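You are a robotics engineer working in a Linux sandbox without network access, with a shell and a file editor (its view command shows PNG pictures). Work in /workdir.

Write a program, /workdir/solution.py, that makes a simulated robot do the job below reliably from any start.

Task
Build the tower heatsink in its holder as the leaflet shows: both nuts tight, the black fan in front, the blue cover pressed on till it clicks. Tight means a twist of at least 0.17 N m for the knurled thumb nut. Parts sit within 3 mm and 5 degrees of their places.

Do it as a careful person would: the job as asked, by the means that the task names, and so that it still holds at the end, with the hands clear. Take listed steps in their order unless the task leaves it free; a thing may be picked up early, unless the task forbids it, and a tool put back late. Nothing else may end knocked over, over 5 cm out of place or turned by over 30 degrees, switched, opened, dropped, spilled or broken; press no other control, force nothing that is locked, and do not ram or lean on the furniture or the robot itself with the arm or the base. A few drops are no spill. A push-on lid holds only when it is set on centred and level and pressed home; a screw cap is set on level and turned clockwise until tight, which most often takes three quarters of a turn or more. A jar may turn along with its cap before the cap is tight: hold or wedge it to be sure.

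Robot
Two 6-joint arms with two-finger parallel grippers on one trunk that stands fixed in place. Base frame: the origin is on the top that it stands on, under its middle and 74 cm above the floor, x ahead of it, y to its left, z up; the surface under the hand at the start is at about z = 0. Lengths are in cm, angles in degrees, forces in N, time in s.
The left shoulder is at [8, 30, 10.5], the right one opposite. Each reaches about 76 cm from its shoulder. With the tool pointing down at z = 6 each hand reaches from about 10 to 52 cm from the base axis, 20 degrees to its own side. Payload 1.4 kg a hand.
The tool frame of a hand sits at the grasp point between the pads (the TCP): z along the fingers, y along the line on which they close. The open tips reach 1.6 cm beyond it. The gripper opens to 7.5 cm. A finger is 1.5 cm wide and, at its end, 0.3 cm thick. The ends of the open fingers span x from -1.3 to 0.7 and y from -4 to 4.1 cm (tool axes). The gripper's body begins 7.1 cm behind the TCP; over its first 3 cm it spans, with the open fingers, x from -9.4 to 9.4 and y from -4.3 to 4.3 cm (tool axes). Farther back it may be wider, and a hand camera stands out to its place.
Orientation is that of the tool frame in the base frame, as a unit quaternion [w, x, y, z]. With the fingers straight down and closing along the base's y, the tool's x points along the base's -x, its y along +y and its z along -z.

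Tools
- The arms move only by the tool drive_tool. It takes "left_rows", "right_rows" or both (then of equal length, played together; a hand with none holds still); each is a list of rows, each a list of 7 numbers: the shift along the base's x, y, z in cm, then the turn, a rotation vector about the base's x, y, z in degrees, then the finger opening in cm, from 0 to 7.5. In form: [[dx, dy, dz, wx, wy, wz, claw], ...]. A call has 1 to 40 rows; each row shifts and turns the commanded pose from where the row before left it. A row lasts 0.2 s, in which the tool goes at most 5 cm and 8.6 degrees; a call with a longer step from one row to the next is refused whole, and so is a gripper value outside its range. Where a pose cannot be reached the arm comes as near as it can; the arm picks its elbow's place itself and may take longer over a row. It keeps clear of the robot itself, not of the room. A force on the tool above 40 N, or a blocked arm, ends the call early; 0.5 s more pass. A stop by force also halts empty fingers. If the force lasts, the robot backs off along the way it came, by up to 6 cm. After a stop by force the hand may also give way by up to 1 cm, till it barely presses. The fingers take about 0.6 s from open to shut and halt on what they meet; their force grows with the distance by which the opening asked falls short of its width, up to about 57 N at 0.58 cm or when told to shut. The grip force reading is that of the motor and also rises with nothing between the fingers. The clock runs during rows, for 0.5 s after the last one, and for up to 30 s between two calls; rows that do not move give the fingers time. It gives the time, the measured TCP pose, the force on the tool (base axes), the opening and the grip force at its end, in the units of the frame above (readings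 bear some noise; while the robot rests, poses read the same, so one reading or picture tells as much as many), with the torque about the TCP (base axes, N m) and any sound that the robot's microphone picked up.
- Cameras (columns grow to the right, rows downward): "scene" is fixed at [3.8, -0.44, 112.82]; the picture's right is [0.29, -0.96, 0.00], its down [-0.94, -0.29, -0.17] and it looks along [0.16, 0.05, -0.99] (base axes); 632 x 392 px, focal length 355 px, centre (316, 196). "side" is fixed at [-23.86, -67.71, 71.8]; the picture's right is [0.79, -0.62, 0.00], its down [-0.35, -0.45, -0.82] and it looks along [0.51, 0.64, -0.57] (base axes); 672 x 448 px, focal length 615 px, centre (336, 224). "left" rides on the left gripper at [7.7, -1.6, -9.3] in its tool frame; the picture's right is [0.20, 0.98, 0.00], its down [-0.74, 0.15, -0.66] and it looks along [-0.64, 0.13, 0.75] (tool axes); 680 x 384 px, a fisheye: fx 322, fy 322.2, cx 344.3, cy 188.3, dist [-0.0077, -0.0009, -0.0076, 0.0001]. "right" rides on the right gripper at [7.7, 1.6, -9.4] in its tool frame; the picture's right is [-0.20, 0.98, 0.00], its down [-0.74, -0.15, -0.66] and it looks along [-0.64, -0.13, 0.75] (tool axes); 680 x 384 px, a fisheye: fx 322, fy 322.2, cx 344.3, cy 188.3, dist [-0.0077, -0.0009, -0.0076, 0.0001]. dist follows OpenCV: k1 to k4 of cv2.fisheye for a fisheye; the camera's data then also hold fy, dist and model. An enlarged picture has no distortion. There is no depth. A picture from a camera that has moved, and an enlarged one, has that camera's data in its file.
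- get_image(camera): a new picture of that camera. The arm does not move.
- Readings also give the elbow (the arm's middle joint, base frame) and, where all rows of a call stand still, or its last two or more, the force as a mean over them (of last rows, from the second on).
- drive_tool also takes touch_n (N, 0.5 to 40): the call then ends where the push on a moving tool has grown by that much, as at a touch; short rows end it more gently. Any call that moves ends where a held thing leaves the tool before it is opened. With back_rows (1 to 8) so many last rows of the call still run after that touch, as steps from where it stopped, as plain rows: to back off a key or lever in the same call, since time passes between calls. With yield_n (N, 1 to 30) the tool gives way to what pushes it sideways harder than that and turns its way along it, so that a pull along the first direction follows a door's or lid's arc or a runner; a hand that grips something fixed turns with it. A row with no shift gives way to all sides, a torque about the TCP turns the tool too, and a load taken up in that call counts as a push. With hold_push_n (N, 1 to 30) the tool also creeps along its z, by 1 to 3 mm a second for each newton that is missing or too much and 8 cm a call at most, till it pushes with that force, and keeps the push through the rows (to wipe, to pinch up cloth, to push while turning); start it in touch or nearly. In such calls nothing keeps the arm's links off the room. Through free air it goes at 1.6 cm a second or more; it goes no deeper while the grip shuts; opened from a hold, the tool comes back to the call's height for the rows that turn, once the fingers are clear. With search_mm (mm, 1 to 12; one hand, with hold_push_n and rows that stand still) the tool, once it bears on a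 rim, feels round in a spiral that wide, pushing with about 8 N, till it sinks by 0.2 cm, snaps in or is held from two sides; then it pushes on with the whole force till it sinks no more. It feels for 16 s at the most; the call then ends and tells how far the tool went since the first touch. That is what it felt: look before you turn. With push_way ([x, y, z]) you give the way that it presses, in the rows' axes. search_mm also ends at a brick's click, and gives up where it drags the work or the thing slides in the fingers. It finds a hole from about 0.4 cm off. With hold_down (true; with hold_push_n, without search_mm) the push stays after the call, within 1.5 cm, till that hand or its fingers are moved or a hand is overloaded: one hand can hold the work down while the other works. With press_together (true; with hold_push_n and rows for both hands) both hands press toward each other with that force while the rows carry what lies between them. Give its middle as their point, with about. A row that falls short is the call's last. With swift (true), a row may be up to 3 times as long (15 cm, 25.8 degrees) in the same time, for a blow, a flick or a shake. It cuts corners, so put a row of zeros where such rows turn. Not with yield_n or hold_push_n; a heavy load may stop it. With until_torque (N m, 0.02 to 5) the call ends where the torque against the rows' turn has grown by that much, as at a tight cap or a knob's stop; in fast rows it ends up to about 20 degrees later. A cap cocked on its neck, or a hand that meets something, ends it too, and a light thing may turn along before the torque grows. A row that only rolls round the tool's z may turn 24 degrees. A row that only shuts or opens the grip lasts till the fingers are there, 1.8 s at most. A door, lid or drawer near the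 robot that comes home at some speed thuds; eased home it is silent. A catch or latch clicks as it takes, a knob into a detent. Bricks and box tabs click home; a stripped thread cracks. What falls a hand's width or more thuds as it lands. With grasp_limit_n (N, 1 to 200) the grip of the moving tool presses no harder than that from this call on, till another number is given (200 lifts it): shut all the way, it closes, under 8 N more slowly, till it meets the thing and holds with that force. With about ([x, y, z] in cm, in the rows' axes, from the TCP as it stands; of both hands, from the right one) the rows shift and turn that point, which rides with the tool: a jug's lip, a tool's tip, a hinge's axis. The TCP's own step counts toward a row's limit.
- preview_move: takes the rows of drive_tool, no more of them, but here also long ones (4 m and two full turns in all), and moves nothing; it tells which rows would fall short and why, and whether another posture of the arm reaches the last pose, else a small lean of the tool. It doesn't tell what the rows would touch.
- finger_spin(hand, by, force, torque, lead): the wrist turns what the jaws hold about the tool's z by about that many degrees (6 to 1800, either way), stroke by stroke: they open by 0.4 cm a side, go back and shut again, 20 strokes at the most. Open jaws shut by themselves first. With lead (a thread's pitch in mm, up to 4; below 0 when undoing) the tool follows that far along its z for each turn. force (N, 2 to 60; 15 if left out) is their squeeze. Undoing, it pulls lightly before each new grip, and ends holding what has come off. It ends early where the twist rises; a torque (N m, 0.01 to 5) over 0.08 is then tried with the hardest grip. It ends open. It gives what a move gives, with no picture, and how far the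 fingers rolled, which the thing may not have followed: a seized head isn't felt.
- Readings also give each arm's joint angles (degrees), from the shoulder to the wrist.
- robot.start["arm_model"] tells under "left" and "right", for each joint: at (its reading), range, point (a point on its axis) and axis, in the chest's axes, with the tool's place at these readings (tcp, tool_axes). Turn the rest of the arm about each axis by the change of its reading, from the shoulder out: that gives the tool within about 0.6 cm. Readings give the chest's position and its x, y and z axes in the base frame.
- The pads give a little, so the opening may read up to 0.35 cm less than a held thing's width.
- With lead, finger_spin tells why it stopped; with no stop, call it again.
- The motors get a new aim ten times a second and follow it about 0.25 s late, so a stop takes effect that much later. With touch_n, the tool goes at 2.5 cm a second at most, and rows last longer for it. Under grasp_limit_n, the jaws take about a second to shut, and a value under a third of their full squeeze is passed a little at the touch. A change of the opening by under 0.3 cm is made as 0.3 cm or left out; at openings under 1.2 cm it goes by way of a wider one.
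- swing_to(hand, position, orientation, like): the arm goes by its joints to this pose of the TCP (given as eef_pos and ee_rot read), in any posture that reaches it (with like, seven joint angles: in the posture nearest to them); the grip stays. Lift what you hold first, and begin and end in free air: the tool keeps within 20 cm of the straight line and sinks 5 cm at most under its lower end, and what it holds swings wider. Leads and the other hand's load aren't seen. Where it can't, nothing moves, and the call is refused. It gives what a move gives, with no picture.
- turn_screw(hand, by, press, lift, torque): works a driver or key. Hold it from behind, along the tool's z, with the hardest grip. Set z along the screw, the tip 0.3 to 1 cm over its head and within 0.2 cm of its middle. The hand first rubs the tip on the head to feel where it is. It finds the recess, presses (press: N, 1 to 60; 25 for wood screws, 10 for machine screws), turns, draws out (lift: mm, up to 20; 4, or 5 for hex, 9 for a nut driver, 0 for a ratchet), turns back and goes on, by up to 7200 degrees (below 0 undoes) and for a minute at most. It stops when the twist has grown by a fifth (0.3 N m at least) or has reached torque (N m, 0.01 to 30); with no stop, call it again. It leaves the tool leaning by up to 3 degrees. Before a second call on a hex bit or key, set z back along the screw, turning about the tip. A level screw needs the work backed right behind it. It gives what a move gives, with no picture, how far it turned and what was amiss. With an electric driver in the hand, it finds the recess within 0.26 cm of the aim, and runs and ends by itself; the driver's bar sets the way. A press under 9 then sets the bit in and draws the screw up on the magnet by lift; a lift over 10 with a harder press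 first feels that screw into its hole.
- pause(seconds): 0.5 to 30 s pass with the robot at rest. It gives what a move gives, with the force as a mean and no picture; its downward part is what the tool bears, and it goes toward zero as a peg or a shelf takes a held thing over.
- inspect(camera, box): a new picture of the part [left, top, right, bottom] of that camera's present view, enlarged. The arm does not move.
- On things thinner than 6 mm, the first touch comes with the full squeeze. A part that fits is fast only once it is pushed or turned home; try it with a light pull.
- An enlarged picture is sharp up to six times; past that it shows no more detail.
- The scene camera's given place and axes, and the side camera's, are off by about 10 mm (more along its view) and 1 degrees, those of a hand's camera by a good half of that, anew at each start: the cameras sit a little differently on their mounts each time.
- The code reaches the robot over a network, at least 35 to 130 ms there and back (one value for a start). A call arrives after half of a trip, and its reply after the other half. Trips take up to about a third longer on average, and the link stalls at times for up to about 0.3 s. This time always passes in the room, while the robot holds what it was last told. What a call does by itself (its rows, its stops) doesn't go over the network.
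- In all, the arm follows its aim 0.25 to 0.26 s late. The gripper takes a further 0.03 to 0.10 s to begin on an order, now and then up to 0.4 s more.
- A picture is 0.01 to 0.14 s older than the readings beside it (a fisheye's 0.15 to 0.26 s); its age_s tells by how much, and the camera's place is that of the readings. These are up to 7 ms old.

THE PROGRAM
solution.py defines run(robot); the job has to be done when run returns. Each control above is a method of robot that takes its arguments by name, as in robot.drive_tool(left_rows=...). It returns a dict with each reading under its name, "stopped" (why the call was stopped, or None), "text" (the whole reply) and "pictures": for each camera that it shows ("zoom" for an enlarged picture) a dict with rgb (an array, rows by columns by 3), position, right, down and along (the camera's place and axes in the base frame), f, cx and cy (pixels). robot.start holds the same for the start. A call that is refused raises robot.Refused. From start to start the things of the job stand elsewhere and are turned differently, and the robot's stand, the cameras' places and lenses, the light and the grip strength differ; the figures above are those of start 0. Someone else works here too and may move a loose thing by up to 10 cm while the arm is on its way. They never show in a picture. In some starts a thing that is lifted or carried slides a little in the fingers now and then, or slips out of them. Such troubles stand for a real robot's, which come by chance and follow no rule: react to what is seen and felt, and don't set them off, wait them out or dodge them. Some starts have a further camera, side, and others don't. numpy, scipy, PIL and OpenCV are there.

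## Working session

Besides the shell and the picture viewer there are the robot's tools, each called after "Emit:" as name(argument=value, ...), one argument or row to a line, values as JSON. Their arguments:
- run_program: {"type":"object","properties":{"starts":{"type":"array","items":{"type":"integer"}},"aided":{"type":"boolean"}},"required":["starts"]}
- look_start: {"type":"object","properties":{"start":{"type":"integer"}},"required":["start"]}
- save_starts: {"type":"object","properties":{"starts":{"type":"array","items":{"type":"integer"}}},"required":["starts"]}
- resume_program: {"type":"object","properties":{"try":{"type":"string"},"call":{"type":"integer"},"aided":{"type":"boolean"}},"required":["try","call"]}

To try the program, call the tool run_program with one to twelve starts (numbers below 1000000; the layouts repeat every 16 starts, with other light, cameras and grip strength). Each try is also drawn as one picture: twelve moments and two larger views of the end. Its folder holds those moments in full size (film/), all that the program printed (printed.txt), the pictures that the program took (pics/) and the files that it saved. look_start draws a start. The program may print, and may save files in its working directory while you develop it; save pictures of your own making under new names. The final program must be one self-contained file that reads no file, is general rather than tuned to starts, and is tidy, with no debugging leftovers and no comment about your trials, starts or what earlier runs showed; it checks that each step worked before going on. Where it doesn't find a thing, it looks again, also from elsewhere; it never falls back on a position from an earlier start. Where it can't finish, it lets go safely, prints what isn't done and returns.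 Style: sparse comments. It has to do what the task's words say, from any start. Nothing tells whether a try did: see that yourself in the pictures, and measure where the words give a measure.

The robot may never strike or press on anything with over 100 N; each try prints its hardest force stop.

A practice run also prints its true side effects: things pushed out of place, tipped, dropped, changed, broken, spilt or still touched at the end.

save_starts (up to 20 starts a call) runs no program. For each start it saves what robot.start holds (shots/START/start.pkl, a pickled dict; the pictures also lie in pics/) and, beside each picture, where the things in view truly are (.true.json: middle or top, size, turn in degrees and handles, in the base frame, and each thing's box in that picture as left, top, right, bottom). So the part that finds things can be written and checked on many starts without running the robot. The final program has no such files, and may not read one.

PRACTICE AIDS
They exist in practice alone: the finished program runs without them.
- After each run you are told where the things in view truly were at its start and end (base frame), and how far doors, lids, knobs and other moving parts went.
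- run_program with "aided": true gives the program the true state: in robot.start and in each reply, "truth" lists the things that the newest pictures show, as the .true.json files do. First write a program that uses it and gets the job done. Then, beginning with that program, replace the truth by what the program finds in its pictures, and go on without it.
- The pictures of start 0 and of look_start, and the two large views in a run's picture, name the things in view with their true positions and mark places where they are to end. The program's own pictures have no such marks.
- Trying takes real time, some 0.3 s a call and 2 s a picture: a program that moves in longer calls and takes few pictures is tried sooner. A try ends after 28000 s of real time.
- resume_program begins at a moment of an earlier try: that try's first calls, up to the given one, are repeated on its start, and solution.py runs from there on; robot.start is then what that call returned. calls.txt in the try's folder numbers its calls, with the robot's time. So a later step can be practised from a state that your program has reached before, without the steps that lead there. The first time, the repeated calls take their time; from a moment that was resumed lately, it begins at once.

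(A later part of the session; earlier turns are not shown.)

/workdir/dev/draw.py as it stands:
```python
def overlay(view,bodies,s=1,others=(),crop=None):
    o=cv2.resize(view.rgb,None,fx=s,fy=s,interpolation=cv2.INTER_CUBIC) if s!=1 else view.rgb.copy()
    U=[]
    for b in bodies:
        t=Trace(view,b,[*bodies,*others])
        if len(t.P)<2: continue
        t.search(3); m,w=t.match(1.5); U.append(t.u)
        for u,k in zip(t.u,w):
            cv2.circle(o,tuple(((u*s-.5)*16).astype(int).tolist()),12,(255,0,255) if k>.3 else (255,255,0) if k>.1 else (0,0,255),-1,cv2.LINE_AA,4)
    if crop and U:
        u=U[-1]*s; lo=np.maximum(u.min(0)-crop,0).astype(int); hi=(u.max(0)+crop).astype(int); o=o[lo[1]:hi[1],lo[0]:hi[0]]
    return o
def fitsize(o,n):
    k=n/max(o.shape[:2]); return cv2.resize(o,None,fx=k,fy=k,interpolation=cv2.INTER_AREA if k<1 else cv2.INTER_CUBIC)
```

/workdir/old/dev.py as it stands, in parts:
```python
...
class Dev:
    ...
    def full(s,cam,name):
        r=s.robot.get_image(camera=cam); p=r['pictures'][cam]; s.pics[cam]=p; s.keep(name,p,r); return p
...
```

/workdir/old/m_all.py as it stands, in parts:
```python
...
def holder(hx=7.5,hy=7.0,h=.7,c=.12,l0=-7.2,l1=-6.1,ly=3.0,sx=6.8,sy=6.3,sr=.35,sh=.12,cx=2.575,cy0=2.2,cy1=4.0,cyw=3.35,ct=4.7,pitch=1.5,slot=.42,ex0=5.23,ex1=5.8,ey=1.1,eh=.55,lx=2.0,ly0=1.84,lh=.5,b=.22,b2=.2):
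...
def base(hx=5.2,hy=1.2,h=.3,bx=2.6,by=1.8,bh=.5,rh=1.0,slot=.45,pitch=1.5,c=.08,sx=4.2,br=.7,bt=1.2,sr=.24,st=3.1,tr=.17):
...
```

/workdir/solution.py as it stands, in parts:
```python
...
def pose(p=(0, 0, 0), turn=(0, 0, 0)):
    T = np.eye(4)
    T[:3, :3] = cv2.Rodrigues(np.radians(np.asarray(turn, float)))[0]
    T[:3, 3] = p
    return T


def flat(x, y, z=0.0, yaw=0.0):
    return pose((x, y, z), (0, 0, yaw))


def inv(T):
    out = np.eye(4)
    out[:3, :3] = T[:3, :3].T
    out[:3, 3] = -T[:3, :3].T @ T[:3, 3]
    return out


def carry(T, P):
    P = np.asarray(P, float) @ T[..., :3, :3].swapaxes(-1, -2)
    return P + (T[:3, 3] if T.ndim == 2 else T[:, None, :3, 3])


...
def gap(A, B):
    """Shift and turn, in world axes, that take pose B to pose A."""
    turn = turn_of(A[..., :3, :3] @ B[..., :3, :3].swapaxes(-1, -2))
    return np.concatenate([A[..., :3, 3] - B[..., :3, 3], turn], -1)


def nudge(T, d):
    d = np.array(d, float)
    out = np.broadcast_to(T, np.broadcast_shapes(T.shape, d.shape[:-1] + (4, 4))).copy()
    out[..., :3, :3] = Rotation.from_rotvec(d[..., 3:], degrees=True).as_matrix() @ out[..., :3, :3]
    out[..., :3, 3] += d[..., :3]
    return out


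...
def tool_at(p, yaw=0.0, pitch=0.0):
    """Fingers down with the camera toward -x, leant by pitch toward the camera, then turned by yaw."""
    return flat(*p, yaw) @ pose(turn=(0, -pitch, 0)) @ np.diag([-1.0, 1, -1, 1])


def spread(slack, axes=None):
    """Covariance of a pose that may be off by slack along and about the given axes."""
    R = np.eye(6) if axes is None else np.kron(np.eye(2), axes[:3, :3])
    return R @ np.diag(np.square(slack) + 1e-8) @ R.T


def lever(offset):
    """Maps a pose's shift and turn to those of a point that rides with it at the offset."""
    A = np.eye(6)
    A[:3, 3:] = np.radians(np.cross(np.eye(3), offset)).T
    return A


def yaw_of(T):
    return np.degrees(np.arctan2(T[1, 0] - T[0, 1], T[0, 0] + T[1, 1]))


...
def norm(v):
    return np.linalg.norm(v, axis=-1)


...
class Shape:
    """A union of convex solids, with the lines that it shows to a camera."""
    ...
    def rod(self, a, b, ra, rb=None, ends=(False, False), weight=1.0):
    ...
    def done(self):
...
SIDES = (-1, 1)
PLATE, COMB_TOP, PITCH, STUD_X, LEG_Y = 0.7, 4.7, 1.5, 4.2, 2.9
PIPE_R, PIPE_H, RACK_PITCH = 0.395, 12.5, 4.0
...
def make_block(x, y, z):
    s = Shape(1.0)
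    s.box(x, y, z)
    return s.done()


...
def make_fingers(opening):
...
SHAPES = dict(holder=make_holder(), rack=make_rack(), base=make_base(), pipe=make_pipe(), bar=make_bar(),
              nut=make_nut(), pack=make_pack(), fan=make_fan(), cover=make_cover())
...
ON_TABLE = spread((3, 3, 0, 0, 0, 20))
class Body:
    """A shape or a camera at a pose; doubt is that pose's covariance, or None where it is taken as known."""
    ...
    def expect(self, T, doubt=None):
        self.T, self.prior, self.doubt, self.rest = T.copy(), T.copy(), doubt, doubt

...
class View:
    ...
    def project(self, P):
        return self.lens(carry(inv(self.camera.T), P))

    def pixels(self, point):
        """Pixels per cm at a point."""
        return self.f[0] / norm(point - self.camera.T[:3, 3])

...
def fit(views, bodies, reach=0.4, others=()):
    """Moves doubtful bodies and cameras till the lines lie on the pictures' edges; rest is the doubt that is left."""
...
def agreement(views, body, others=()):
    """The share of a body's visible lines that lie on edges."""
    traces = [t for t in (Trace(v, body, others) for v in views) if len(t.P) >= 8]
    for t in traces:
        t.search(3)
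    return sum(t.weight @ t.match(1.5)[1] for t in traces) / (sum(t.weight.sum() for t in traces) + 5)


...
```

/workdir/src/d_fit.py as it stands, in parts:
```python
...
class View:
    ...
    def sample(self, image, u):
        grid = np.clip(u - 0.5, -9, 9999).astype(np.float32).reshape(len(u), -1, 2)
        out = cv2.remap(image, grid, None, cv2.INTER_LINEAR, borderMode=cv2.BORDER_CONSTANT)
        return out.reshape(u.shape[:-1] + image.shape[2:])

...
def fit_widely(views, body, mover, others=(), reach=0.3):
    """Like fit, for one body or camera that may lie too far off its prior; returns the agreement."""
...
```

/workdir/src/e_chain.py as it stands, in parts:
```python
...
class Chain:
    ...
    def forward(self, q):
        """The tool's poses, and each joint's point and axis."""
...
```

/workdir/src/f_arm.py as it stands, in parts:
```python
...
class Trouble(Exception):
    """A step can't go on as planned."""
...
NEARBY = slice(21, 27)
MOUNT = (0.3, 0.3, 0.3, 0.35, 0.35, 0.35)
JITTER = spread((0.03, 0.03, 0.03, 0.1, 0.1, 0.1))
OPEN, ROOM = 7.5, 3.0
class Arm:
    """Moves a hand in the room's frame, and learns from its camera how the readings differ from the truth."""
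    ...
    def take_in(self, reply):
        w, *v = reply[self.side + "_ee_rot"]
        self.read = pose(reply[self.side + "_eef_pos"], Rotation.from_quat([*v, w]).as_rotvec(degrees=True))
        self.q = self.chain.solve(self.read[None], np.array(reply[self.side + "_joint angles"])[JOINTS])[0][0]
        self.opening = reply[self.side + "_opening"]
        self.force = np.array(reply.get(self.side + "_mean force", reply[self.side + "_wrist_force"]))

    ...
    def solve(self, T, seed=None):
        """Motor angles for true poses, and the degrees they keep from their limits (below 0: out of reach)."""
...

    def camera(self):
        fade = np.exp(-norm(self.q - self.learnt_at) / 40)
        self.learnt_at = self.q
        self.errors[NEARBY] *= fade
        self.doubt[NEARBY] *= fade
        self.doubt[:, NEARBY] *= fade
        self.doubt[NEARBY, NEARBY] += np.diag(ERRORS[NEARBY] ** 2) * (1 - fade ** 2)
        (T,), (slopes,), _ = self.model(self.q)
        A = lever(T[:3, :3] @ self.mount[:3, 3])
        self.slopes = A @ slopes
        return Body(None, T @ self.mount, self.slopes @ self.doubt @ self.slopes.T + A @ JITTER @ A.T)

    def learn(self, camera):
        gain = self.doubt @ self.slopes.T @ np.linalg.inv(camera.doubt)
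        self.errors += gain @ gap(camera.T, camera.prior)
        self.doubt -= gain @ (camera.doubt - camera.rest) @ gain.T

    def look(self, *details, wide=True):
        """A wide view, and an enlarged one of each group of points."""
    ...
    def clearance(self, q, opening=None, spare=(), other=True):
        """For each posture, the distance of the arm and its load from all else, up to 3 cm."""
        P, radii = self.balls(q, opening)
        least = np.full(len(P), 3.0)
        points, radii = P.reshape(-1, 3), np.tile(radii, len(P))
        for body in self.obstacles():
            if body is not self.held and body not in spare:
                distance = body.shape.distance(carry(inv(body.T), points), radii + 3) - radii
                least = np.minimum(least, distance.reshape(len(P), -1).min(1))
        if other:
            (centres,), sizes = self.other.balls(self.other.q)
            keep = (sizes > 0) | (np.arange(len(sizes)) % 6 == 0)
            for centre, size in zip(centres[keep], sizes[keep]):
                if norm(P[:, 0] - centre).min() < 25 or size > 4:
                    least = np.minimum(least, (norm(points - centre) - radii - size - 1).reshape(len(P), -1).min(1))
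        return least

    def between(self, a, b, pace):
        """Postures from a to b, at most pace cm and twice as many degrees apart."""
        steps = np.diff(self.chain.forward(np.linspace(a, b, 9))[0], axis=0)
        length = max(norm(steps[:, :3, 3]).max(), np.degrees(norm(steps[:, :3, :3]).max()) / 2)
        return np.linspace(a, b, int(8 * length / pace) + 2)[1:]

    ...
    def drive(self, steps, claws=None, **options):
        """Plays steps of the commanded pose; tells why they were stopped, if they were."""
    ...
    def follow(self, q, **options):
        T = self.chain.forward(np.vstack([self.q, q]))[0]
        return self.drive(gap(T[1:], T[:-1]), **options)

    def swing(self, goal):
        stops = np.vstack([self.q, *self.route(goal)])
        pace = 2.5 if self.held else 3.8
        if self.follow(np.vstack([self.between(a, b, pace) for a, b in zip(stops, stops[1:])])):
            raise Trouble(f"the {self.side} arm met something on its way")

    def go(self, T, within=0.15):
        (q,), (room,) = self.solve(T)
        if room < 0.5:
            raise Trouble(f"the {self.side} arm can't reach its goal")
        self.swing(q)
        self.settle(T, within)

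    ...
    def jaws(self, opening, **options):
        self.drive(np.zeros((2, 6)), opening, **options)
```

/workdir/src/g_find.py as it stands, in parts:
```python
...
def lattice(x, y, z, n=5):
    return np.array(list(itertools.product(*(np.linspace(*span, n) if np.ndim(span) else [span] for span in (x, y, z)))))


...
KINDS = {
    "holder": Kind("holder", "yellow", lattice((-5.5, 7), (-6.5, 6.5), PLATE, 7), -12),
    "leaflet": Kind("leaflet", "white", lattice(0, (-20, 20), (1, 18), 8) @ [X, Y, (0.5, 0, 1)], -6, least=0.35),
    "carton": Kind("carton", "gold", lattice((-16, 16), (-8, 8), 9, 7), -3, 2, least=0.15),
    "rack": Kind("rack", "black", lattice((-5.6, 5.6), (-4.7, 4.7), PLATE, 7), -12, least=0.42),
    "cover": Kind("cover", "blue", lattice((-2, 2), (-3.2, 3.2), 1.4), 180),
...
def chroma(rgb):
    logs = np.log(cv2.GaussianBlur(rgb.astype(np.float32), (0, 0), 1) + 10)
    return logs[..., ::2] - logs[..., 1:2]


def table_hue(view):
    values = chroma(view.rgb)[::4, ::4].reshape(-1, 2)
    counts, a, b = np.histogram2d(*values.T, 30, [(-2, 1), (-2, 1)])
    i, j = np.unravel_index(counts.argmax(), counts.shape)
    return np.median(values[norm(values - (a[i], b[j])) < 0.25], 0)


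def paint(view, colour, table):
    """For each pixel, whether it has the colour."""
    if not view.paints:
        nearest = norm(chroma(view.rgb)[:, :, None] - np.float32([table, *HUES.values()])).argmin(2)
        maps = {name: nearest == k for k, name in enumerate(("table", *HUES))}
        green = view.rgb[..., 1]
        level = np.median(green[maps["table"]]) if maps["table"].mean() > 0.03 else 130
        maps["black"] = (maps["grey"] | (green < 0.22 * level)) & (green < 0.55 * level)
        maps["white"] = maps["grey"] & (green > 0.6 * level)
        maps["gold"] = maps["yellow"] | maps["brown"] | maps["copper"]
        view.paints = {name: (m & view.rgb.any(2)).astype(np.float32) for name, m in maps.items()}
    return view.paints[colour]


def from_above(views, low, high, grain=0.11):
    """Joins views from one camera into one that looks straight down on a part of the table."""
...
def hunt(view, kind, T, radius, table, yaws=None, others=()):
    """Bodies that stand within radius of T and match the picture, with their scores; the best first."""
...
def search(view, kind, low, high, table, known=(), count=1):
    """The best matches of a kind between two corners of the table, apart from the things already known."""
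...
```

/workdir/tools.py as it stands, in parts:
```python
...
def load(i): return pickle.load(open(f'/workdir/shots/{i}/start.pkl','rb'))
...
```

```bash
cd /workdir && python3 - <<'EOF'
def sub(f,a,b):
    s=open(f).read(); assert a in s,(f,a); open(f,'w').write(s.replace(a,b,1))
sub('src/g_find.py','''        maps["gold"] = maps["yellow"] | maps["brown"] | maps["copper"]''','''        maps["copper"] |= maps["brown"]
        maps["gold"] = maps["yellow"] | maps["copper"]''')
sub('src/f_arm.py','MOUNT = (0.3, 0.3, 0.3, 0.35, 0.35, 0.35)','MOUNT = (0.45, 0.45, 0.9, 0.4, 0.4, 0.4)')
sub('src/f_arm.py','''    def camera(self):''','''    def fit_mount(self):
        """Finds where the camera truly sits, from the fingers at two openings."""
        camera, shots = Body(None, self.mount, spread(MOUNT, self.mount)), []
        for opening in (OPEN, 2.5):
            self.jaws(opening)
            view = View(self.robot.get_image(camera=self.side)["pictures"][self.side], camera)
            shots.append(([view], Body(make_fingers(round(self.opening, 2)), np.eye(4))))
        self.jaws(OPEN)
        share = fit_widely(*shots[0], camera, reach=0.5)
        camera.expect(camera.T, camera.rest + spread((0.05, 0.05, 0.05, 0.1, 0.1, 0.1)))
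        fit(*shots[1][:1], [shots[1][1]], 0.15)
        if min(share, agreement(*shots[1])) < 0.55:
            return False
        self.mount = camera.T
        return True

    def camera(self):''')
sub('src/f_arm.py','''        if other:
            (centres,), sizes''','''        hand = np.tile(np.arange(P.shape[1]) < P.shape[1] - 8, len(P))
        for k in range(3):
            distance = norm(P - P[:, k - 8, None]).ravel() - radii - 5
            least = np.minimum(least, np.where(hand, distance, 3).reshape(len(P), -1).min(1))
        if other:
            (centres,), sizes''')
EOF
cat > src/h_bench.py <<'EOF'

# ---------------------------------------------------------------- the bench and what stands on it

PARKED = np.array([-90, -10, 100, 76, 90, 0.0])
BENCH = (3, -70), (74, 58)
FIXTURES = ("holder", "leaflet", "carton", "rack")
SEEN_FROM_AFAR = spread((0.6, 0.6, 0, 0, 0, 2))


def make_robot_stand():
    s = Shape(2.0)
    s.rod((0, 0, 0), (0, 0, 3.3), 5.3)
    s.rod((0, 0, 3), (0, 0, 8), 3.8)
    s.rod((0, 0, 5), (-16, 0, 58), 2.6)
    for side in SIDES:
        s.box((2.3, 9.5), (side * 20, side * 40), (0, 1.2))
        s.rod((6, side * 30, 0), (6, side * 30, 14), 5.5)
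    return s.done()


class Bench:
    """Knows where things are, and finds them again."""

    def __init__(self, robot):
        self.robot = robot
        self.things, self.built, self.walls = [], [], []
        self.stand = Body(make_robot_stand(), np.eye(4))
        self.arms = self.left, self.right = [Arm(robot, side, self.obstacles) for side in ("left", "right")]
        self.left.other, self.right.other = self.right, self.left
        self.scene_fix, self.table = np.eye(4), None

    def obstacles(self):
        return [*self.things, *self.built, *self.walls, self.stand]

    def named(self, name):
        return [b for b in self.things if b.name == name]

    def add(self, name, body, doubt=SEEN_FROM_AFAR):
        body.name = name
        body.expect(body.T, doubt)
        self.things.append(body)
        return body

    def park(self, arm):
        if norm(arm.q - PARKED) > 10:
            arm.swing(PARKED)

    def overview(self, low=BENCH[0], high=BENCH[1]):
        wide = View(self.robot.get_image(camera="scene")["pictures"]["scene"])
        views = [wide]
        spans = [np.linspace(a, b, 2 * int((b - a) / 45 + 1) + 1)[1::2] for a, b in zip(low, high)]
        for x, y in itertools.product(*spans):
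            middle = carry(inv(self.scene_fix), (x, y, 0))
            half = np.minimum(wide.pixels(middle) * 26 * wide.size / wide.size[1], wide.size / 2)
            u = np.clip(wide.project(middle), half, wide.size - half)
            box = [int(v) for v in (*(u - half), *(u + half))]
            views.append(View(self.robot.inspect(camera="scene", box=box)["pictures"]["zoom"]))
        view = from_above(views, np.subtract(low, 6), np.add(high, 6))
        view.camera.expect(self.scene_fix @ view.told)
        return view

    def survey(self):
        for arm in self.arms:
            arm.line(tool_at(arm.T[:3, 3] + [-1, 0, 8], yaw_of(arm.T @ tool_at((0, 0, 0))), 22), 2)
            folded = np.r_[arm.q[0], PARKED[1:]]
            if arm.follow(np.vstack([arm.between(arm.q, folded, 3.8), arm.between(folded, PARKED, 3.8)])):
                raise Trouble(f"the {arm.side} arm can't get out of the view")
        view = self.overview()
        self.table = table_hue(view)
        for name, kind in KINDS.items():
            for body in search(view, kind, *BENCH, self.table, self.things, kind.count):
                self.add(name, body, ON_TABLE)
        if not self.named("holder"):
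            raise Trouble("the holder isn't in sight")
        view.camera.expect(view.told, spread((0.3, 0.3, 2, 0.7, 0.7, 0.1)))
        fit([view], self.things, 0.5)
        self.scene_fix = view.camera.T @ inv(view.told)
        for body in self.things:
            body.expect(body.T, SEEN_FROM_AFAR)
        (self.holder,) = self.named("holder")
        self.holder.expect(self.holder.T)
        self.things.remove(self.holder)
        self.built.append(self.holder)
        back = flat(self.holder.T[0, 3], 0)
        self.walls = [Body(make_block(*spans), back) for spans in (
            ((-60, 60), (-90, 90), (-9, -0.5)), ((34.5, 60), (-90, 90), (0, 90)), ((19, 60), (-90, 90), (39, 90)))]
        for rack in self.named("rack"):
            for x in (-RACK_PITCH, 0, RACK_PITCH):
                self.add("pipe", Body(SHAPES["pipe"], rack.T @ pose((x, 0, PLATE))))

    def viewpoints(self, arm, target, distance, yaws, pitches):
        """Tool poses from which the arm's camera looks at a point, with their postures and how free these are."""
        bearing = np.degrees(np.arctan2(*(target - arm.chain.points[0])[1::-1]))
        T = np.array([tool_at(target, bearing + yaw, pitch) for yaw in yaws for pitch in pitches])
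        T = T @ pose(-arm.mount[:3, 3] - distance * arm.mount[:3, 2])
        q, room = arm.solve(T)
        free = np.minimum(arm.clearance(q), room / 2)
        return T[free > 2.5], q[free > 2.5]

    def calibrate(self, arm):
        """Teaches an arm its errors from views of the holder."""
        mounted, good, target = arm.fit_mount(), 0, carry(self.holder.T, (0, 0, 1))
        for distance, yaw, pitches in ((32, 0, (15, 25, 5)), (28, 55, (10, 20, 0, 30)), (28, -55, (10, 20, 0, 30)),
                                       (25, 10, (-15, -5, 5)), (32, -25, (35, 25, 15)), (24, 30, (15, 5, 25))):
            T, q = self.viewpoints(arm, target, distance, [yaw], pitches)
            if not len(q):
                continue
            arm.swing(q[0])
            mounted = mounted or arm.fit_mount()
            good += mounted and self.fix(arm, arm.look()) > 0.4
        if good < 3:
            raise Trouble(f"the {arm.side} camera doesn't make out the holder")

    def fix(self, arm, views):
        """Places a hand's camera by the holder and what is built in it; returns the agreement."""
        camera = views[0].camera
        blur = np.sqrt(np.trace((A := lever(self.holder.T[:3, 3] - camera.T[:3, 3])) @ camera.doubt @ A.T * np.diag([1, 1, 1, 0, 0, 0])))
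        if blur > 0.45:
            found = hunt(views[0], KINDS["holder"], self.holder.T, 2 * blur + 1, self.table)
            if not found:
                return 0.0
            camera.T = self.holder.T @ inv(found[0].T) @ camera.T
            fit(views, self.built, 1.0, self.things)
        fit(views, self.built, 0.3, self.things)
        share = agreement(views, self.holder, self.built + self.things)
        if share > 0.3:
            arm.learn(camera)
            self.stand.T = pose([*self.right.errors[9:11], 0])
        return share
EOF
cat > dev/base.py <<'EOF'

import pickle, os, time
np.set_printoptions(precision=2,suppress=True,linewidth=200)
class Spy:
    def __init__(s,r,n=0): s.r=r; s.n=n; s.start=r.start; s.Refused=r.Refused; s.truth={}; s.t=0
    def __getattr__(s,k):
        f=getattr(s.r,k)
        def g(**kw):
            s.n+=1; out=f(**kw); s.t=out.get('t',s.t)
            if out.get('truth'): s.truth=out['truth']
            if k not in('get_image','inspect'):
                h='left' if 'left_rows' in kw or kw.get('hand')=='left' else 'right'; rows=np.array(kw.get(h+'_rows',[[0]*7]))
                extra=[l for l in out['text'].split('\n') if any(w in l.lower() for w in('sound','click','thud','crack','short','search','slid'))]
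                CALLS.write('%d %s t%.0f %s n%d d%s c%.2f %s -> p%s F%s M%s o%.2f g%.0f %s %s\n'%(s.n,k[:5],s.t,h[0],len(rows),rows[:,:6].sum(0),rows[-1,6],{a:b for a,b in kw.items() if 'rows' not in a} or '',np.array(out[h+'_eef_pos']),np.array(out.get(h+'_mean force',out[h+'_wrist_force'])),np.array(out[h+'_ft_torque']),out[h+'_opening'],out[h+'_finger_force'],out['stopped'] or '',extra or '')); CALLS.flush()
            return out
        return g
CALLS=open('moves.txt','w'); LOG=open('log.txt','w'); SPY=[None]; T0=time.time()
def note(*a):
    line=' '.join('%.2f'%x if isinstance(x,(float,np.floating)) else str(x) for x in a)
    LOG.write('%d %s\n'%(SPY[0].n,line)); LOG.flush(); CALLS.write('# '+line+'\n')
def snap(label,views,bodies,others=()):
    os.makedirs('dbg',exist_ok=True)
    ims=[overlay(v,bodies,1,others) for v in views]; h=max(i.shape[0] for i in ims)
    cv2.imwrite('dbg/%04d_%s.jpg'%(SPY[0].n,label),np.hstack([np.pad(i,((0,h-i.shape[0]),(0,0),(0,0))) for i in ims])[...,::-1])
class P(pickle.Pickler):
    def persistent_id(s,o):
        if isinstance(o,Spy): return 'robot'
        for k,v in SHAPES.items():
            if o is v: return k
    def reducer_override(s,o):
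        if isinstance(o,type) and o.__name__ in globals() and globals()[o.__name__] is o and o.__module__==P.__module__: return (eval,('__import__("builtins").G["%s"]'%o.__name__,))
        return NotImplemented
class U(pickle.Unpickler):
    def persistent_load(s,k): return SPY[0] if k=='robot' else SHAPES[k]
import builtins; builtins.G=globals()
def keep(job,label):
    P(open('ck_%s.pkl'%label,'wb')).dump((SPY[0].n,job.robot.start,job)); note('CHECKPOINT',label,'t=%.0f real=%.0f'%(SPY[0].t,time.time()-T0))
def restore(robot,path):
    SPY[0]=Spy(robot); n,start,job=U(open(path,'rb')).load(); SPY[0].n=n; SPY[0].start=start; return job
EOF
cat > dev/t.py <<'EOF'
_fix=Bench.fix
def fix(self,arm,views):
    s=_fix(self,arm,views); c=views[0].camera; note('fix',arm.side,s,gap(c.T,c.prior),np.sqrt(np.diag(c.doubt))); snap('fix',views,self.built,self.things); return s
Bench.fix=fix
def run(robot):
    SPY[0]=robot=Spy(robot); b=Bench(robot); b.survey(); note([(t.name,t.T[:2,3]) for t in b.things])
    for a in b.arms:
        b.calibrate(a); note(a.errors); b.park(a)
    keep(b,'cal')
    a=b.right; T=b.holder.T@tool_at((4.2,0,7),0,0); a.go(T); rs=np.random.RandomState(0)
    for k in range(6):
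        G=nudge(T,rs.randn(6)*[.3,.3,.3,1,1,1]); out=[]
        for i in range(7): a.line(G); m=gap(G,a.T); out.append('%.2f/%.2f'%(norm(m[:3]),norm(m[3:])))
        note(*out); b.fix(a,a.look())
EOF
cat > build.sh <<'EOF'
#!/bin/sh
cd /workdir; cat src/[a-y]_*.py dev/draw.py dev/base.py "$@" > solution.py; python3 -m py_compile solution.py
EOF
chmod +x build.sh; ./build.sh dev/t.py
```

```text
(no output)
```

Emit:
run_program(
  starts=[3],
)

```text
start 3: the program ran to its end; ended at 135 s after 91 calls; force stops 0; side effects: none; picture: runs/009_start3/film.png
truly, at the start (base frame, cm): copper base block middle [28.2, 19.4, 1.6], turned 58.0 degrees; looped heat pipe middle [40.6, 18.5, 7.0], turned -90.0 degrees; looped heat pipe middle [44.4, 18.5, 7.0], turned -90.0 degrees; looped heat pipe middle [48.4, 18.5, 7.0], turned -90.0 degrees; clamp bar middle [60.1, 26.3, 0.9], turned -110.0 degrees; fin pack middle [18.6, -14.3, 1.0], turned 95.0 degrees; fin pack middle [23.1, -40.1, 1.0], turned -98.0 degrees; fin pack middle [16.2, -1.3, 1.0], turned -49.0 degrees; fin pack middle [36.5, -43.7, 1.0], turned -40.0 degrees; slide-on fan middle [35.1, -26.2, 4.2], turned -116.0 degrees; slide-on fan middle [44.8, -31.8, 4.2], turned -128.0 degrees; knurled thumb nut middle [25.6, -1.1, 0.7], turned -63.0 degrees; knurled thumb nut middle [33.5, 6.2, 0.7], turned -114.0 degrees; top cover middle [45.5, 1.7, 0.7], turned -105.0 degrees; carton middle [48.0, 43.5, 4.5], turned 0.0 degrees; tower heatsink leaflet middle [62.2, -10.5, 13.3], turned -91.0 degrees
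truly, at the end (base frame, cm): copper base block middle [28.2, 19.4, 1.6], turned 58.0 degrees; looped heat pipe middle [40.6, 18.8, 7.1], turned -90.0 degrees; looped heat pipe middle [44.4, 18.5, 7.0], turned -90.0 degrees; looped heat pipe middle [48.4, 18.5, 7.0], turned -90.0 degrees; clamp bar middle [60.1, 26.3, 0.9], turned -110.0 degrees; fin pack middle [18.6, -14.3, 1.0], turned 95.0 degrees; fin pack middle [23.1, -40.1, 1.0], turned -98.0 degrees; fin pack middle [16.2, -1.3, 1.0], turned -49.0 degrees; fin pack middle [36.5, -43.7, 1.0], turned -40.0 degrees; slide-on fan middle [35.1, -26.2, 4.2], turned -116.0 degrees; slide-on fan middle [44.8, -31.8, 4.2], turned -128.0 degrees; knurled thumb nut middle [25.6, -1.1, 0.7], turned -63.0 degrees; knurled thumb nut middle [33.5, 6.2, 0.7], turned -114.0 degrees; top cover middle [45.5, 1.7, 0.7], turned -105.0 degrees; tower heatsink leaflet middle [62.2, -10.5, 13.3], turned -91.0 degrees
```

```bash
cd /workdir/runs/009_start3 && cat log.txt | cut -c1-330; grep -v '^#' moves.txt | head -24 | cut -c1-170
```

```text
11 [('carton', array([48.53, 43.56])), ('carton', array([ 47.36, -59.81])), ('rack', array([ 1.59, 60.25])), ('cover', array([45.51,  1.59])), ('base', array([28.35, 19.63])), ('black fan', array([ 34.86, -26.27])), ('pipe', array([-2.41, 60.3 ])), ('pipe', array([ 1.59, 60.25])), ('pipe', array([ 5.59, 60.2 ]))]
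18 fix left 0.49 [-1.22 -0.57  0.3  -3.51 -1.04  1.67] [2.81 2.75 0.99 3.64 3.34 3.91]
20 fix left 0.55 [ 0.08 -0.77 -0.4   1.56 -0.45 -0.06] [0.31 0.45 0.44 0.98 0.81 0.48]
22 fix left 0.59 [ 0.06 -0.14  0.14  0.19 -0.81  0.13] [0.23 0.13 0.21 0.4  0.42 0.39]
24 fix left 0.28 [ 0.21 -0.19 -0.03 -0.15  0.27  0.04] [0.17 0.16 0.18 0.47 0.35 0.3 ]
24 [ 0.95 -1.32  0.03 -3.22  0.84  3.46  0.06 -0.16 -0.37 -1.02  0.45 -0.09  0.34  0.35 -0.53  0.06  0.15  0.07 -0.06  0.09 -0.04  0.   -0.   -0.    0.   -0.01  0.  ]
32 fix right 0.55 [-0.24  0.32  0.08  0.37  1.63 -1.46] [2.7  2.69 0.72 3.4  3.53 3.91]
34 fix right 0.51 [ 0.08 -0.56 -0.28  0.98 -0.33  0.04] [0.24 0.46 0.44 0.67 0.56 0.4 ]
36 fix right 0.53 [-0.16  0.07  0.02  0.14  0.07  0.07] [0.24 0.2  0.2  0.44 0.45 0.29]
38 fix right 0.53 [-0.03  0.24 -0.05 -0.08 -0.39 -0.11] [0.12 0.14 0.13 0.33 0.3  0.26]
40 fix right 0.45 [ 0.16  0.05 -0.05  0.04  0.21  0.14] [0.15 0.21 0.18 0.5  0.38 0.28]
40 [-0.92  0.18 -0.23  0.16 -1.83  0.33 -0.18  0.25  0.51 -0.16  0.03 -0.05 -0.34  0.14 -0.52  0.04  0.05  0.04  0.08  0.02 -0.01  0.03  0.03 -0.02  0.01  0.04  0.08]
41 CHECKPOINT cal t=90 real=79
50 0.18/0.43 0.25/0.25 0.04/0.15 0.16/0.46 0.19/0.38 0.09/0.49 0.11/0.13
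51 fix right 0.57 [-0.07  0.18 -0.07 -0.18  0.05 -0.06] [0.1  0.2  0.14 0.31 0.33 0.23]
58 0.16/1.06 0.04/0.33 0.10/0.28 0.08/0.28 0.11/0.14 0.16/0.51 0.15/0.15
59 fix right 0.56 [ 0.01 -0.03 -0.01 -0.03 -0.06 -0.04] [0.07 0.08 0.06 0.22 0.23 0.19]
66 0.13/0.38 0.23/0.57 0.19/0.19 0.14/0.30 0.10/0.42 0.10/0.20 0.03/0.24
67 fix right 0.57 [-0.03  0.01 -0.02 -0.01  0.   -0.03] [0.06 0.06 0.05 0.19 0.2  0.17]
74 0.04/0.37 0.05/0.23 0.06/0.37 0.16/0.50 0.15/0.32 0.10/0.14 0.25/0.63
75 fix right 0.58 [-0.02  0.02 -0.05 -0.08  0.   -0.01] [0.06 0.06 0.05 0.18 0.19 0.17]
82 0.25/0.96 0.02/0.15 0.03/0.15 0.13/0.38 0.07/0.10 0.16/0.35 0.13/0.15
83 fix right 0.54 [ 0.04 -0.07 -0.02 -0.   -0.06 -0.03] [0.06 0.07 0.06 0.18 0.19 0.17]
90 0.09/0.54 0.16/0.33 0.05/0.48 0.07/0.18 0.04/0.19 0.04/0.19 0.06/0.25
91 fix right 0.58 [-0.05  0.05 -0.02 -0.04  0.07 -0.02] [0.06 0.06 0.06 0.18 0.18 0.17]
1 drive t2 l n5 d[ -1.    -0.     8.     0.43 -22.11   0.07] c7.50  -> p[38.61 29.61 21.17] F[ 0.7 -0.2  1. ] M[-0.04  0.03 -0.03] o7.50 g0  
2 drive t5 l n15 d[-32.6   23.87  -3.05   0.28   7.78  89.92] c7.50  -> p[ 6.22 53.65 18.3 ] F[0.4 1.3 1.3] M[-0.02 -0.01 -0.01] o7.50 g0  
3 drive t7 r n5 d[ -1.    -0.     8.    -0.43 -21.77  -0.07] c7.50  -> p[ 38.84 -29.65  21.02] F[ 0.4 -1.1 -1. ] M[ 0.02 -0.01  0.  ] o7.50 g0  
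4 drive t11 r n15 d[-32.84 -23.79  -2.9   -0.03   7.56 -90.12] c7.50  -> p[  5.99 -53.54  18.05] F[ 0.   1.7 -1.6] M[0.03 0.   0.  ] o7.50 g0  
12 drive t41 l n2 d[0. 0. 0. 0. 0. 0.] c7.50  -> p[ 6.23 53.61 18.27] F[-0.24  0.29 -0.02] M[ 0.   -0.01  0.02] o7.50 g0  
14 drive t43 l n2 d[0. 0. 0. 0. 0. 0.] c2.50  -> p[ 6.22 53.61 18.27] F[ 0.07  0.02 -0.24] M[-0.02  0.01  0.02] o2.54 g0  
16 drive t44 l n2 d[0. 0. 0. 0. 0. 0.] c7.50  -> p[ 6.2  53.61 18.27] F[ 0.12 -0.12 -0.23] M[-0.03 -0.03  0.02] o7.50 g0  
17 drive t50 l n24 d[  18.97  -52.97   -6.38   -0.05   -0.76 -142.87] c7.50  -> p[25.1   0.7  11.77] F[-1.1  2.  -0.8] M[-0.01 -0.01  0.01] o7.50 g0  
19 drive t53 l n8 d[ 14.74   3.64  -6.77 -16.24   3.82 -54.91] c7.50  -> p[38.04  4.74  5.31] F[-7.6 -0.8  3. ] M[ 0.45 -0.48  0.69] o7.50 g0  
21 drive t55 l n4 d[-7.23  3.35 -0.07 -4.61 -7.11 26.  ] c7.50  -> p[32.72  7.53  5.04] F[ 0.9 -0.4  0.4] M[-0.01 -0.01 -0.01] o7.50 g0  
23 drive t58 l n9 d[ -4.91 -14.01  -0.03  13.3    5.64  58.26] c7.50  -> p[27.74 -6.57  5.05] F[-0.7  2.9 -0.8] M[-0.05 -0.02  0.  ] o7.50 g0  
25 drive t65 l n28 d[-21.73  60.05  13.07 -10.57   1.73 114.92] c7.50  -> p[ 6.02 53.82 17.98] F[-0.6  0.6  0.3] M[0.01 0.   0.  ] o7.50 g0  
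26 drive t66 r n2 d[0. 0. 0. 0. 0. 0.] c7.50  -> p[  5.98 -53.59  18.07] F[0.03 0.02 0.28] M[ 0.   -0.04 -0.03] o7.50 g0  
28 drive t67 r n2 d[0. 0. 0. 0. 0. 0.] c2.50  -> p[  5.96 -53.56  18.01] F[ 0.29 -0.22 -0.38] M[-0.05  0.01 -0.01] o2.54 g0  
30 drive t68 r n2 d[0. 0. 0. 0. 0. 0.] c7.50  -> p[  6.03 -53.56  18.  ] F[-0.21 -0.11  0.01] M[ 0.02  0.   -0.01] o7.50 g0  
31 drive t73 r n17 d[ 14.49  36.15  -4.84  -0.06  -0.45 122.21] c7.50  -> p[ 20.49 -17.52  13.51] F[ 1.1 -0.3 -0.1] M[0.01 0.04 0.02] o7.50 g0  
33 drive t76 r n8 d[ 13.87  -4.25   0.94 -16.     7.87  55.62] c7.50  -> p[ 34.43 -21.66  14.35] F[-0.9  0.1 -0.4] M[ 0.04 -0.02 -0.04] o7.50 g0  
35 drive t80 r n15 d[  -9.02   18.77   -2.02    8.03  -15.08 -108.59] c7.50  -> p[25.32 -3.02 12.23] F[-0.1 -0.3 -0.4] M[-0.03  0.01  0.01] o7.50 g0  
37 drive t83 r n9 d[  4.26 -11.43   0.77  -5.64  18.42  63.37] c7.50  -> p[ 29.67 -14.19  13.05] F[-1.5 -1.2 -0.7] M[ 0.   -0.03  0.  ] o7.50 g0  
39 drive t85 r n8 d[-13.28   4.07  -6.24  20.29 -39.86 -28.09] c7.50  -> p[ 16.28 -10.2    6.76] F[1.4 0.7 0.5] M[-0.04  0.03  0.02] o7.50 g0  
41 drive t90 r n18 d[ -10.28  -43.24   11.36   12.06   12.11 -100.02] c7.50  -> p[  6.09 -53.41  18.02] F[-0.3  1.3 -1.4] M[-0.03  0.03 -0.02] o7.50 g0  
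42 drive t97 r n26 d[ 35.02  43.08 -10.83  -9.33   7.98  93.38] c7.50  -> p[ 41.08 -10.35   7.47] F[-3.2 -0.2 -0.9] M[0.01 0.01 0.01] o7.50 g0  
43 drive t98 r n1 d[ 0.03  0.02 -0.28 -0.98 -0.24 -0.08] c7.50  -> p[ 41.09 -10.29   7.26] F[-1.9 -1.5 -0.1] M[0.01 0.04 0.03] o7.50 g0  
44 drive t98 r n2 d[ 0.53  0.08  0.19  2.7   2.17 -1.27] c7.50  -> p[ 41.74 -10.29   7.35] F[-2.8 -1.1  0.5] M[-0.02 -0.03  0.02] o7.50 g0  
```

```bash
cd /workdir && python3 - <<'EOF'
def sub(f,a,b):
    s=open(f).read(); assert a in s,(f,a); open(f,'w').write(s.replace(a,b,1))
sub('src/g_find.py','''    values = chroma(view.rgb)[::4, ::4].reshape(-1, 2)''','''    values = view.sample(chroma(view.rgb), view.project(lattice((10, 45), (-35, 35), 0, 60)))''')
EOF
cat > dev/t.py <<'EOF'
def run(robot):
    b=restore(robot,'/workdir/runs/009_start3/ck_cal.pkl'); robot=SPY[0]
    a=b.right; T=b.holder.T@tool_at((4.2,0,12),0,10); a.go(T); rs=np.random.RandomState(0); L=[]
    q=a.q.copy(); 
    def step(dq,n=1,wait=True):
        nonlocal q
        Ts=a.chain.forward(np.linspace(q,q+dq,n+1))[0]; q=q+dq; a.drive(gap(Ts[1:],Ts[:-1])); q1=a.q.copy(); r1=a.read.copy(); j=a.reply['right_joint angles']
        if wait: a.take_in(robot.pause(seconds=1.0))
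        L.append((q.copy(),q1,a.q.copy(),r1,a.read.copy(),a.force.copy()))
    for s in [1]*10+[-1]*14+[1]*10: step(np.full(6,.1*s))
    for k in range(20): step(rs.randn(6)*.3)
    for k in range(10): step(np.zeros(6))
    pickle.dump(L,open('L.pkl','wb'))
EOF
./build.sh dev/t.py
```

```text
(no output)
```

Emit:
resume_program(
  try="009_start3",
  call=41,
)

```text
start 3: the program ran to its end; ended at 254 s after 132 calls; force stops 0; side effects: none; picture: runs/010_start3/film.png
truly, at the start (base frame, cm): copper base block middle [28.2, 19.4, 1.6], turned 58.0 degrees; looped heat pipe middle [40.6, 18.5, 7.0], turned -90.0 degrees; looped heat pipe middle [44.4, 18.5, 7.0], turned -90.0 degrees; looped heat pipe middle [48.4, 18.5, 7.0], turned -90.0 degrees; clamp bar middle [60.1, 26.3, 0.9], turned -110.0 degrees; fin pack middle [18.6, -14.3, 1.0], turned 95.0 degrees; fin pack middle [23.1, -40.1, 1.0], turned -98.0 degrees; fin pack middle [16.2, -1.3, 1.0], turned -49.0 degrees; fin pack middle [36.5, -43.7, 1.0], turned -40.0 degrees; slide-on fan middle [35.1, -26.2, 4.2], turned -116.0 degrees; slide-on fan middle [44.8, -31.8, 4.2], turned -128.0 degrees; knurled thumb nut middle [25.6, -1.1, 0.7], turned -63.0 degrees; knurled thumb nut middle [33.5, 6.2, 0.7], turned -114.0 degrees; top cover middle [45.5, 1.7, 0.7], turned -105.0 degrees; carton middle [48.0, 43.5, 4.5], turned 0.0 degrees; tower heatsink leaflet middle [62.2, -10.5, 13.3], turned -91.0 degrees
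truly, at the end (base frame, cm): copper base block middle [28.2, 19.4, 1.6], turned 58.0 degrees; looped heat pipe middle [40.6, 18.8, 7.1], turned -90.0 degrees; looped heat pipe middle [44.4, 18.5, 7.0], turned -90.0 degrees; looped heat pipe middle [48.4, 18.5, 7.0], turned -90.0 degrees; clamp bar middle [60.1, 26.3, 0.9], turned -110.0 degrees; fin pack middle [18.6, -14.3, 1.0], turned 95.0 degrees; fin pack middle [23.1, -40.1, 1.0], turned -98.0 degrees; fin pack middle [16.2, -1.3, 1.0], turned -49.0 degrees; fin pack middle [36.5, -43.7, 1.0], turned -40.0 degrees; slide-on fan middle [35.1, -26.2, 4.2], turned -116.0 degrees; slide-on fan middle [44.8, -31.8, 4.2], turned -128.0 degrees; knurled thumb nut middle [25.6, -1.1, 0.7], turned -63.0 degrees; knurled thumb nut middle [33.5, 6.2, 0.7], turned -114.0 degrees; top cover middle [45.5, 1.7, 0.7], turned -105.0 degrees; tower heatsink leaflet middle [62.2, -10.5, 13.3], turned -91.0 degrees
```

```bash
cd /workdir && ls && wc -l src/* dev/* && cat build.sh
```

```text
__pycache__
build.sh
d1.py
d2.py
d3.py
d4.py
d5.py
dev
old
pics
runs
shots
solution.py
src
start0
tools.py
v
vt.py
  100 src/a_geo.py
  142 src/b_shape.py
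  187 src/c_parts.py
  186 src/d_fit.py
   62 src/e_chain.py
  241 src/f_arm.py
  163 src/g_find.py
  129 src/h_bench.py
   39 dev/base.py
   14 dev/draw.py
   17 dev/park.py
   13 dev/t.py
 1293 total
#!/bin/sh
cd /workdir; cat src/[a-y]_*.py dev/draw.py dev/base.py "$@" > solution.py; python3 -m py_compile solution.py
```

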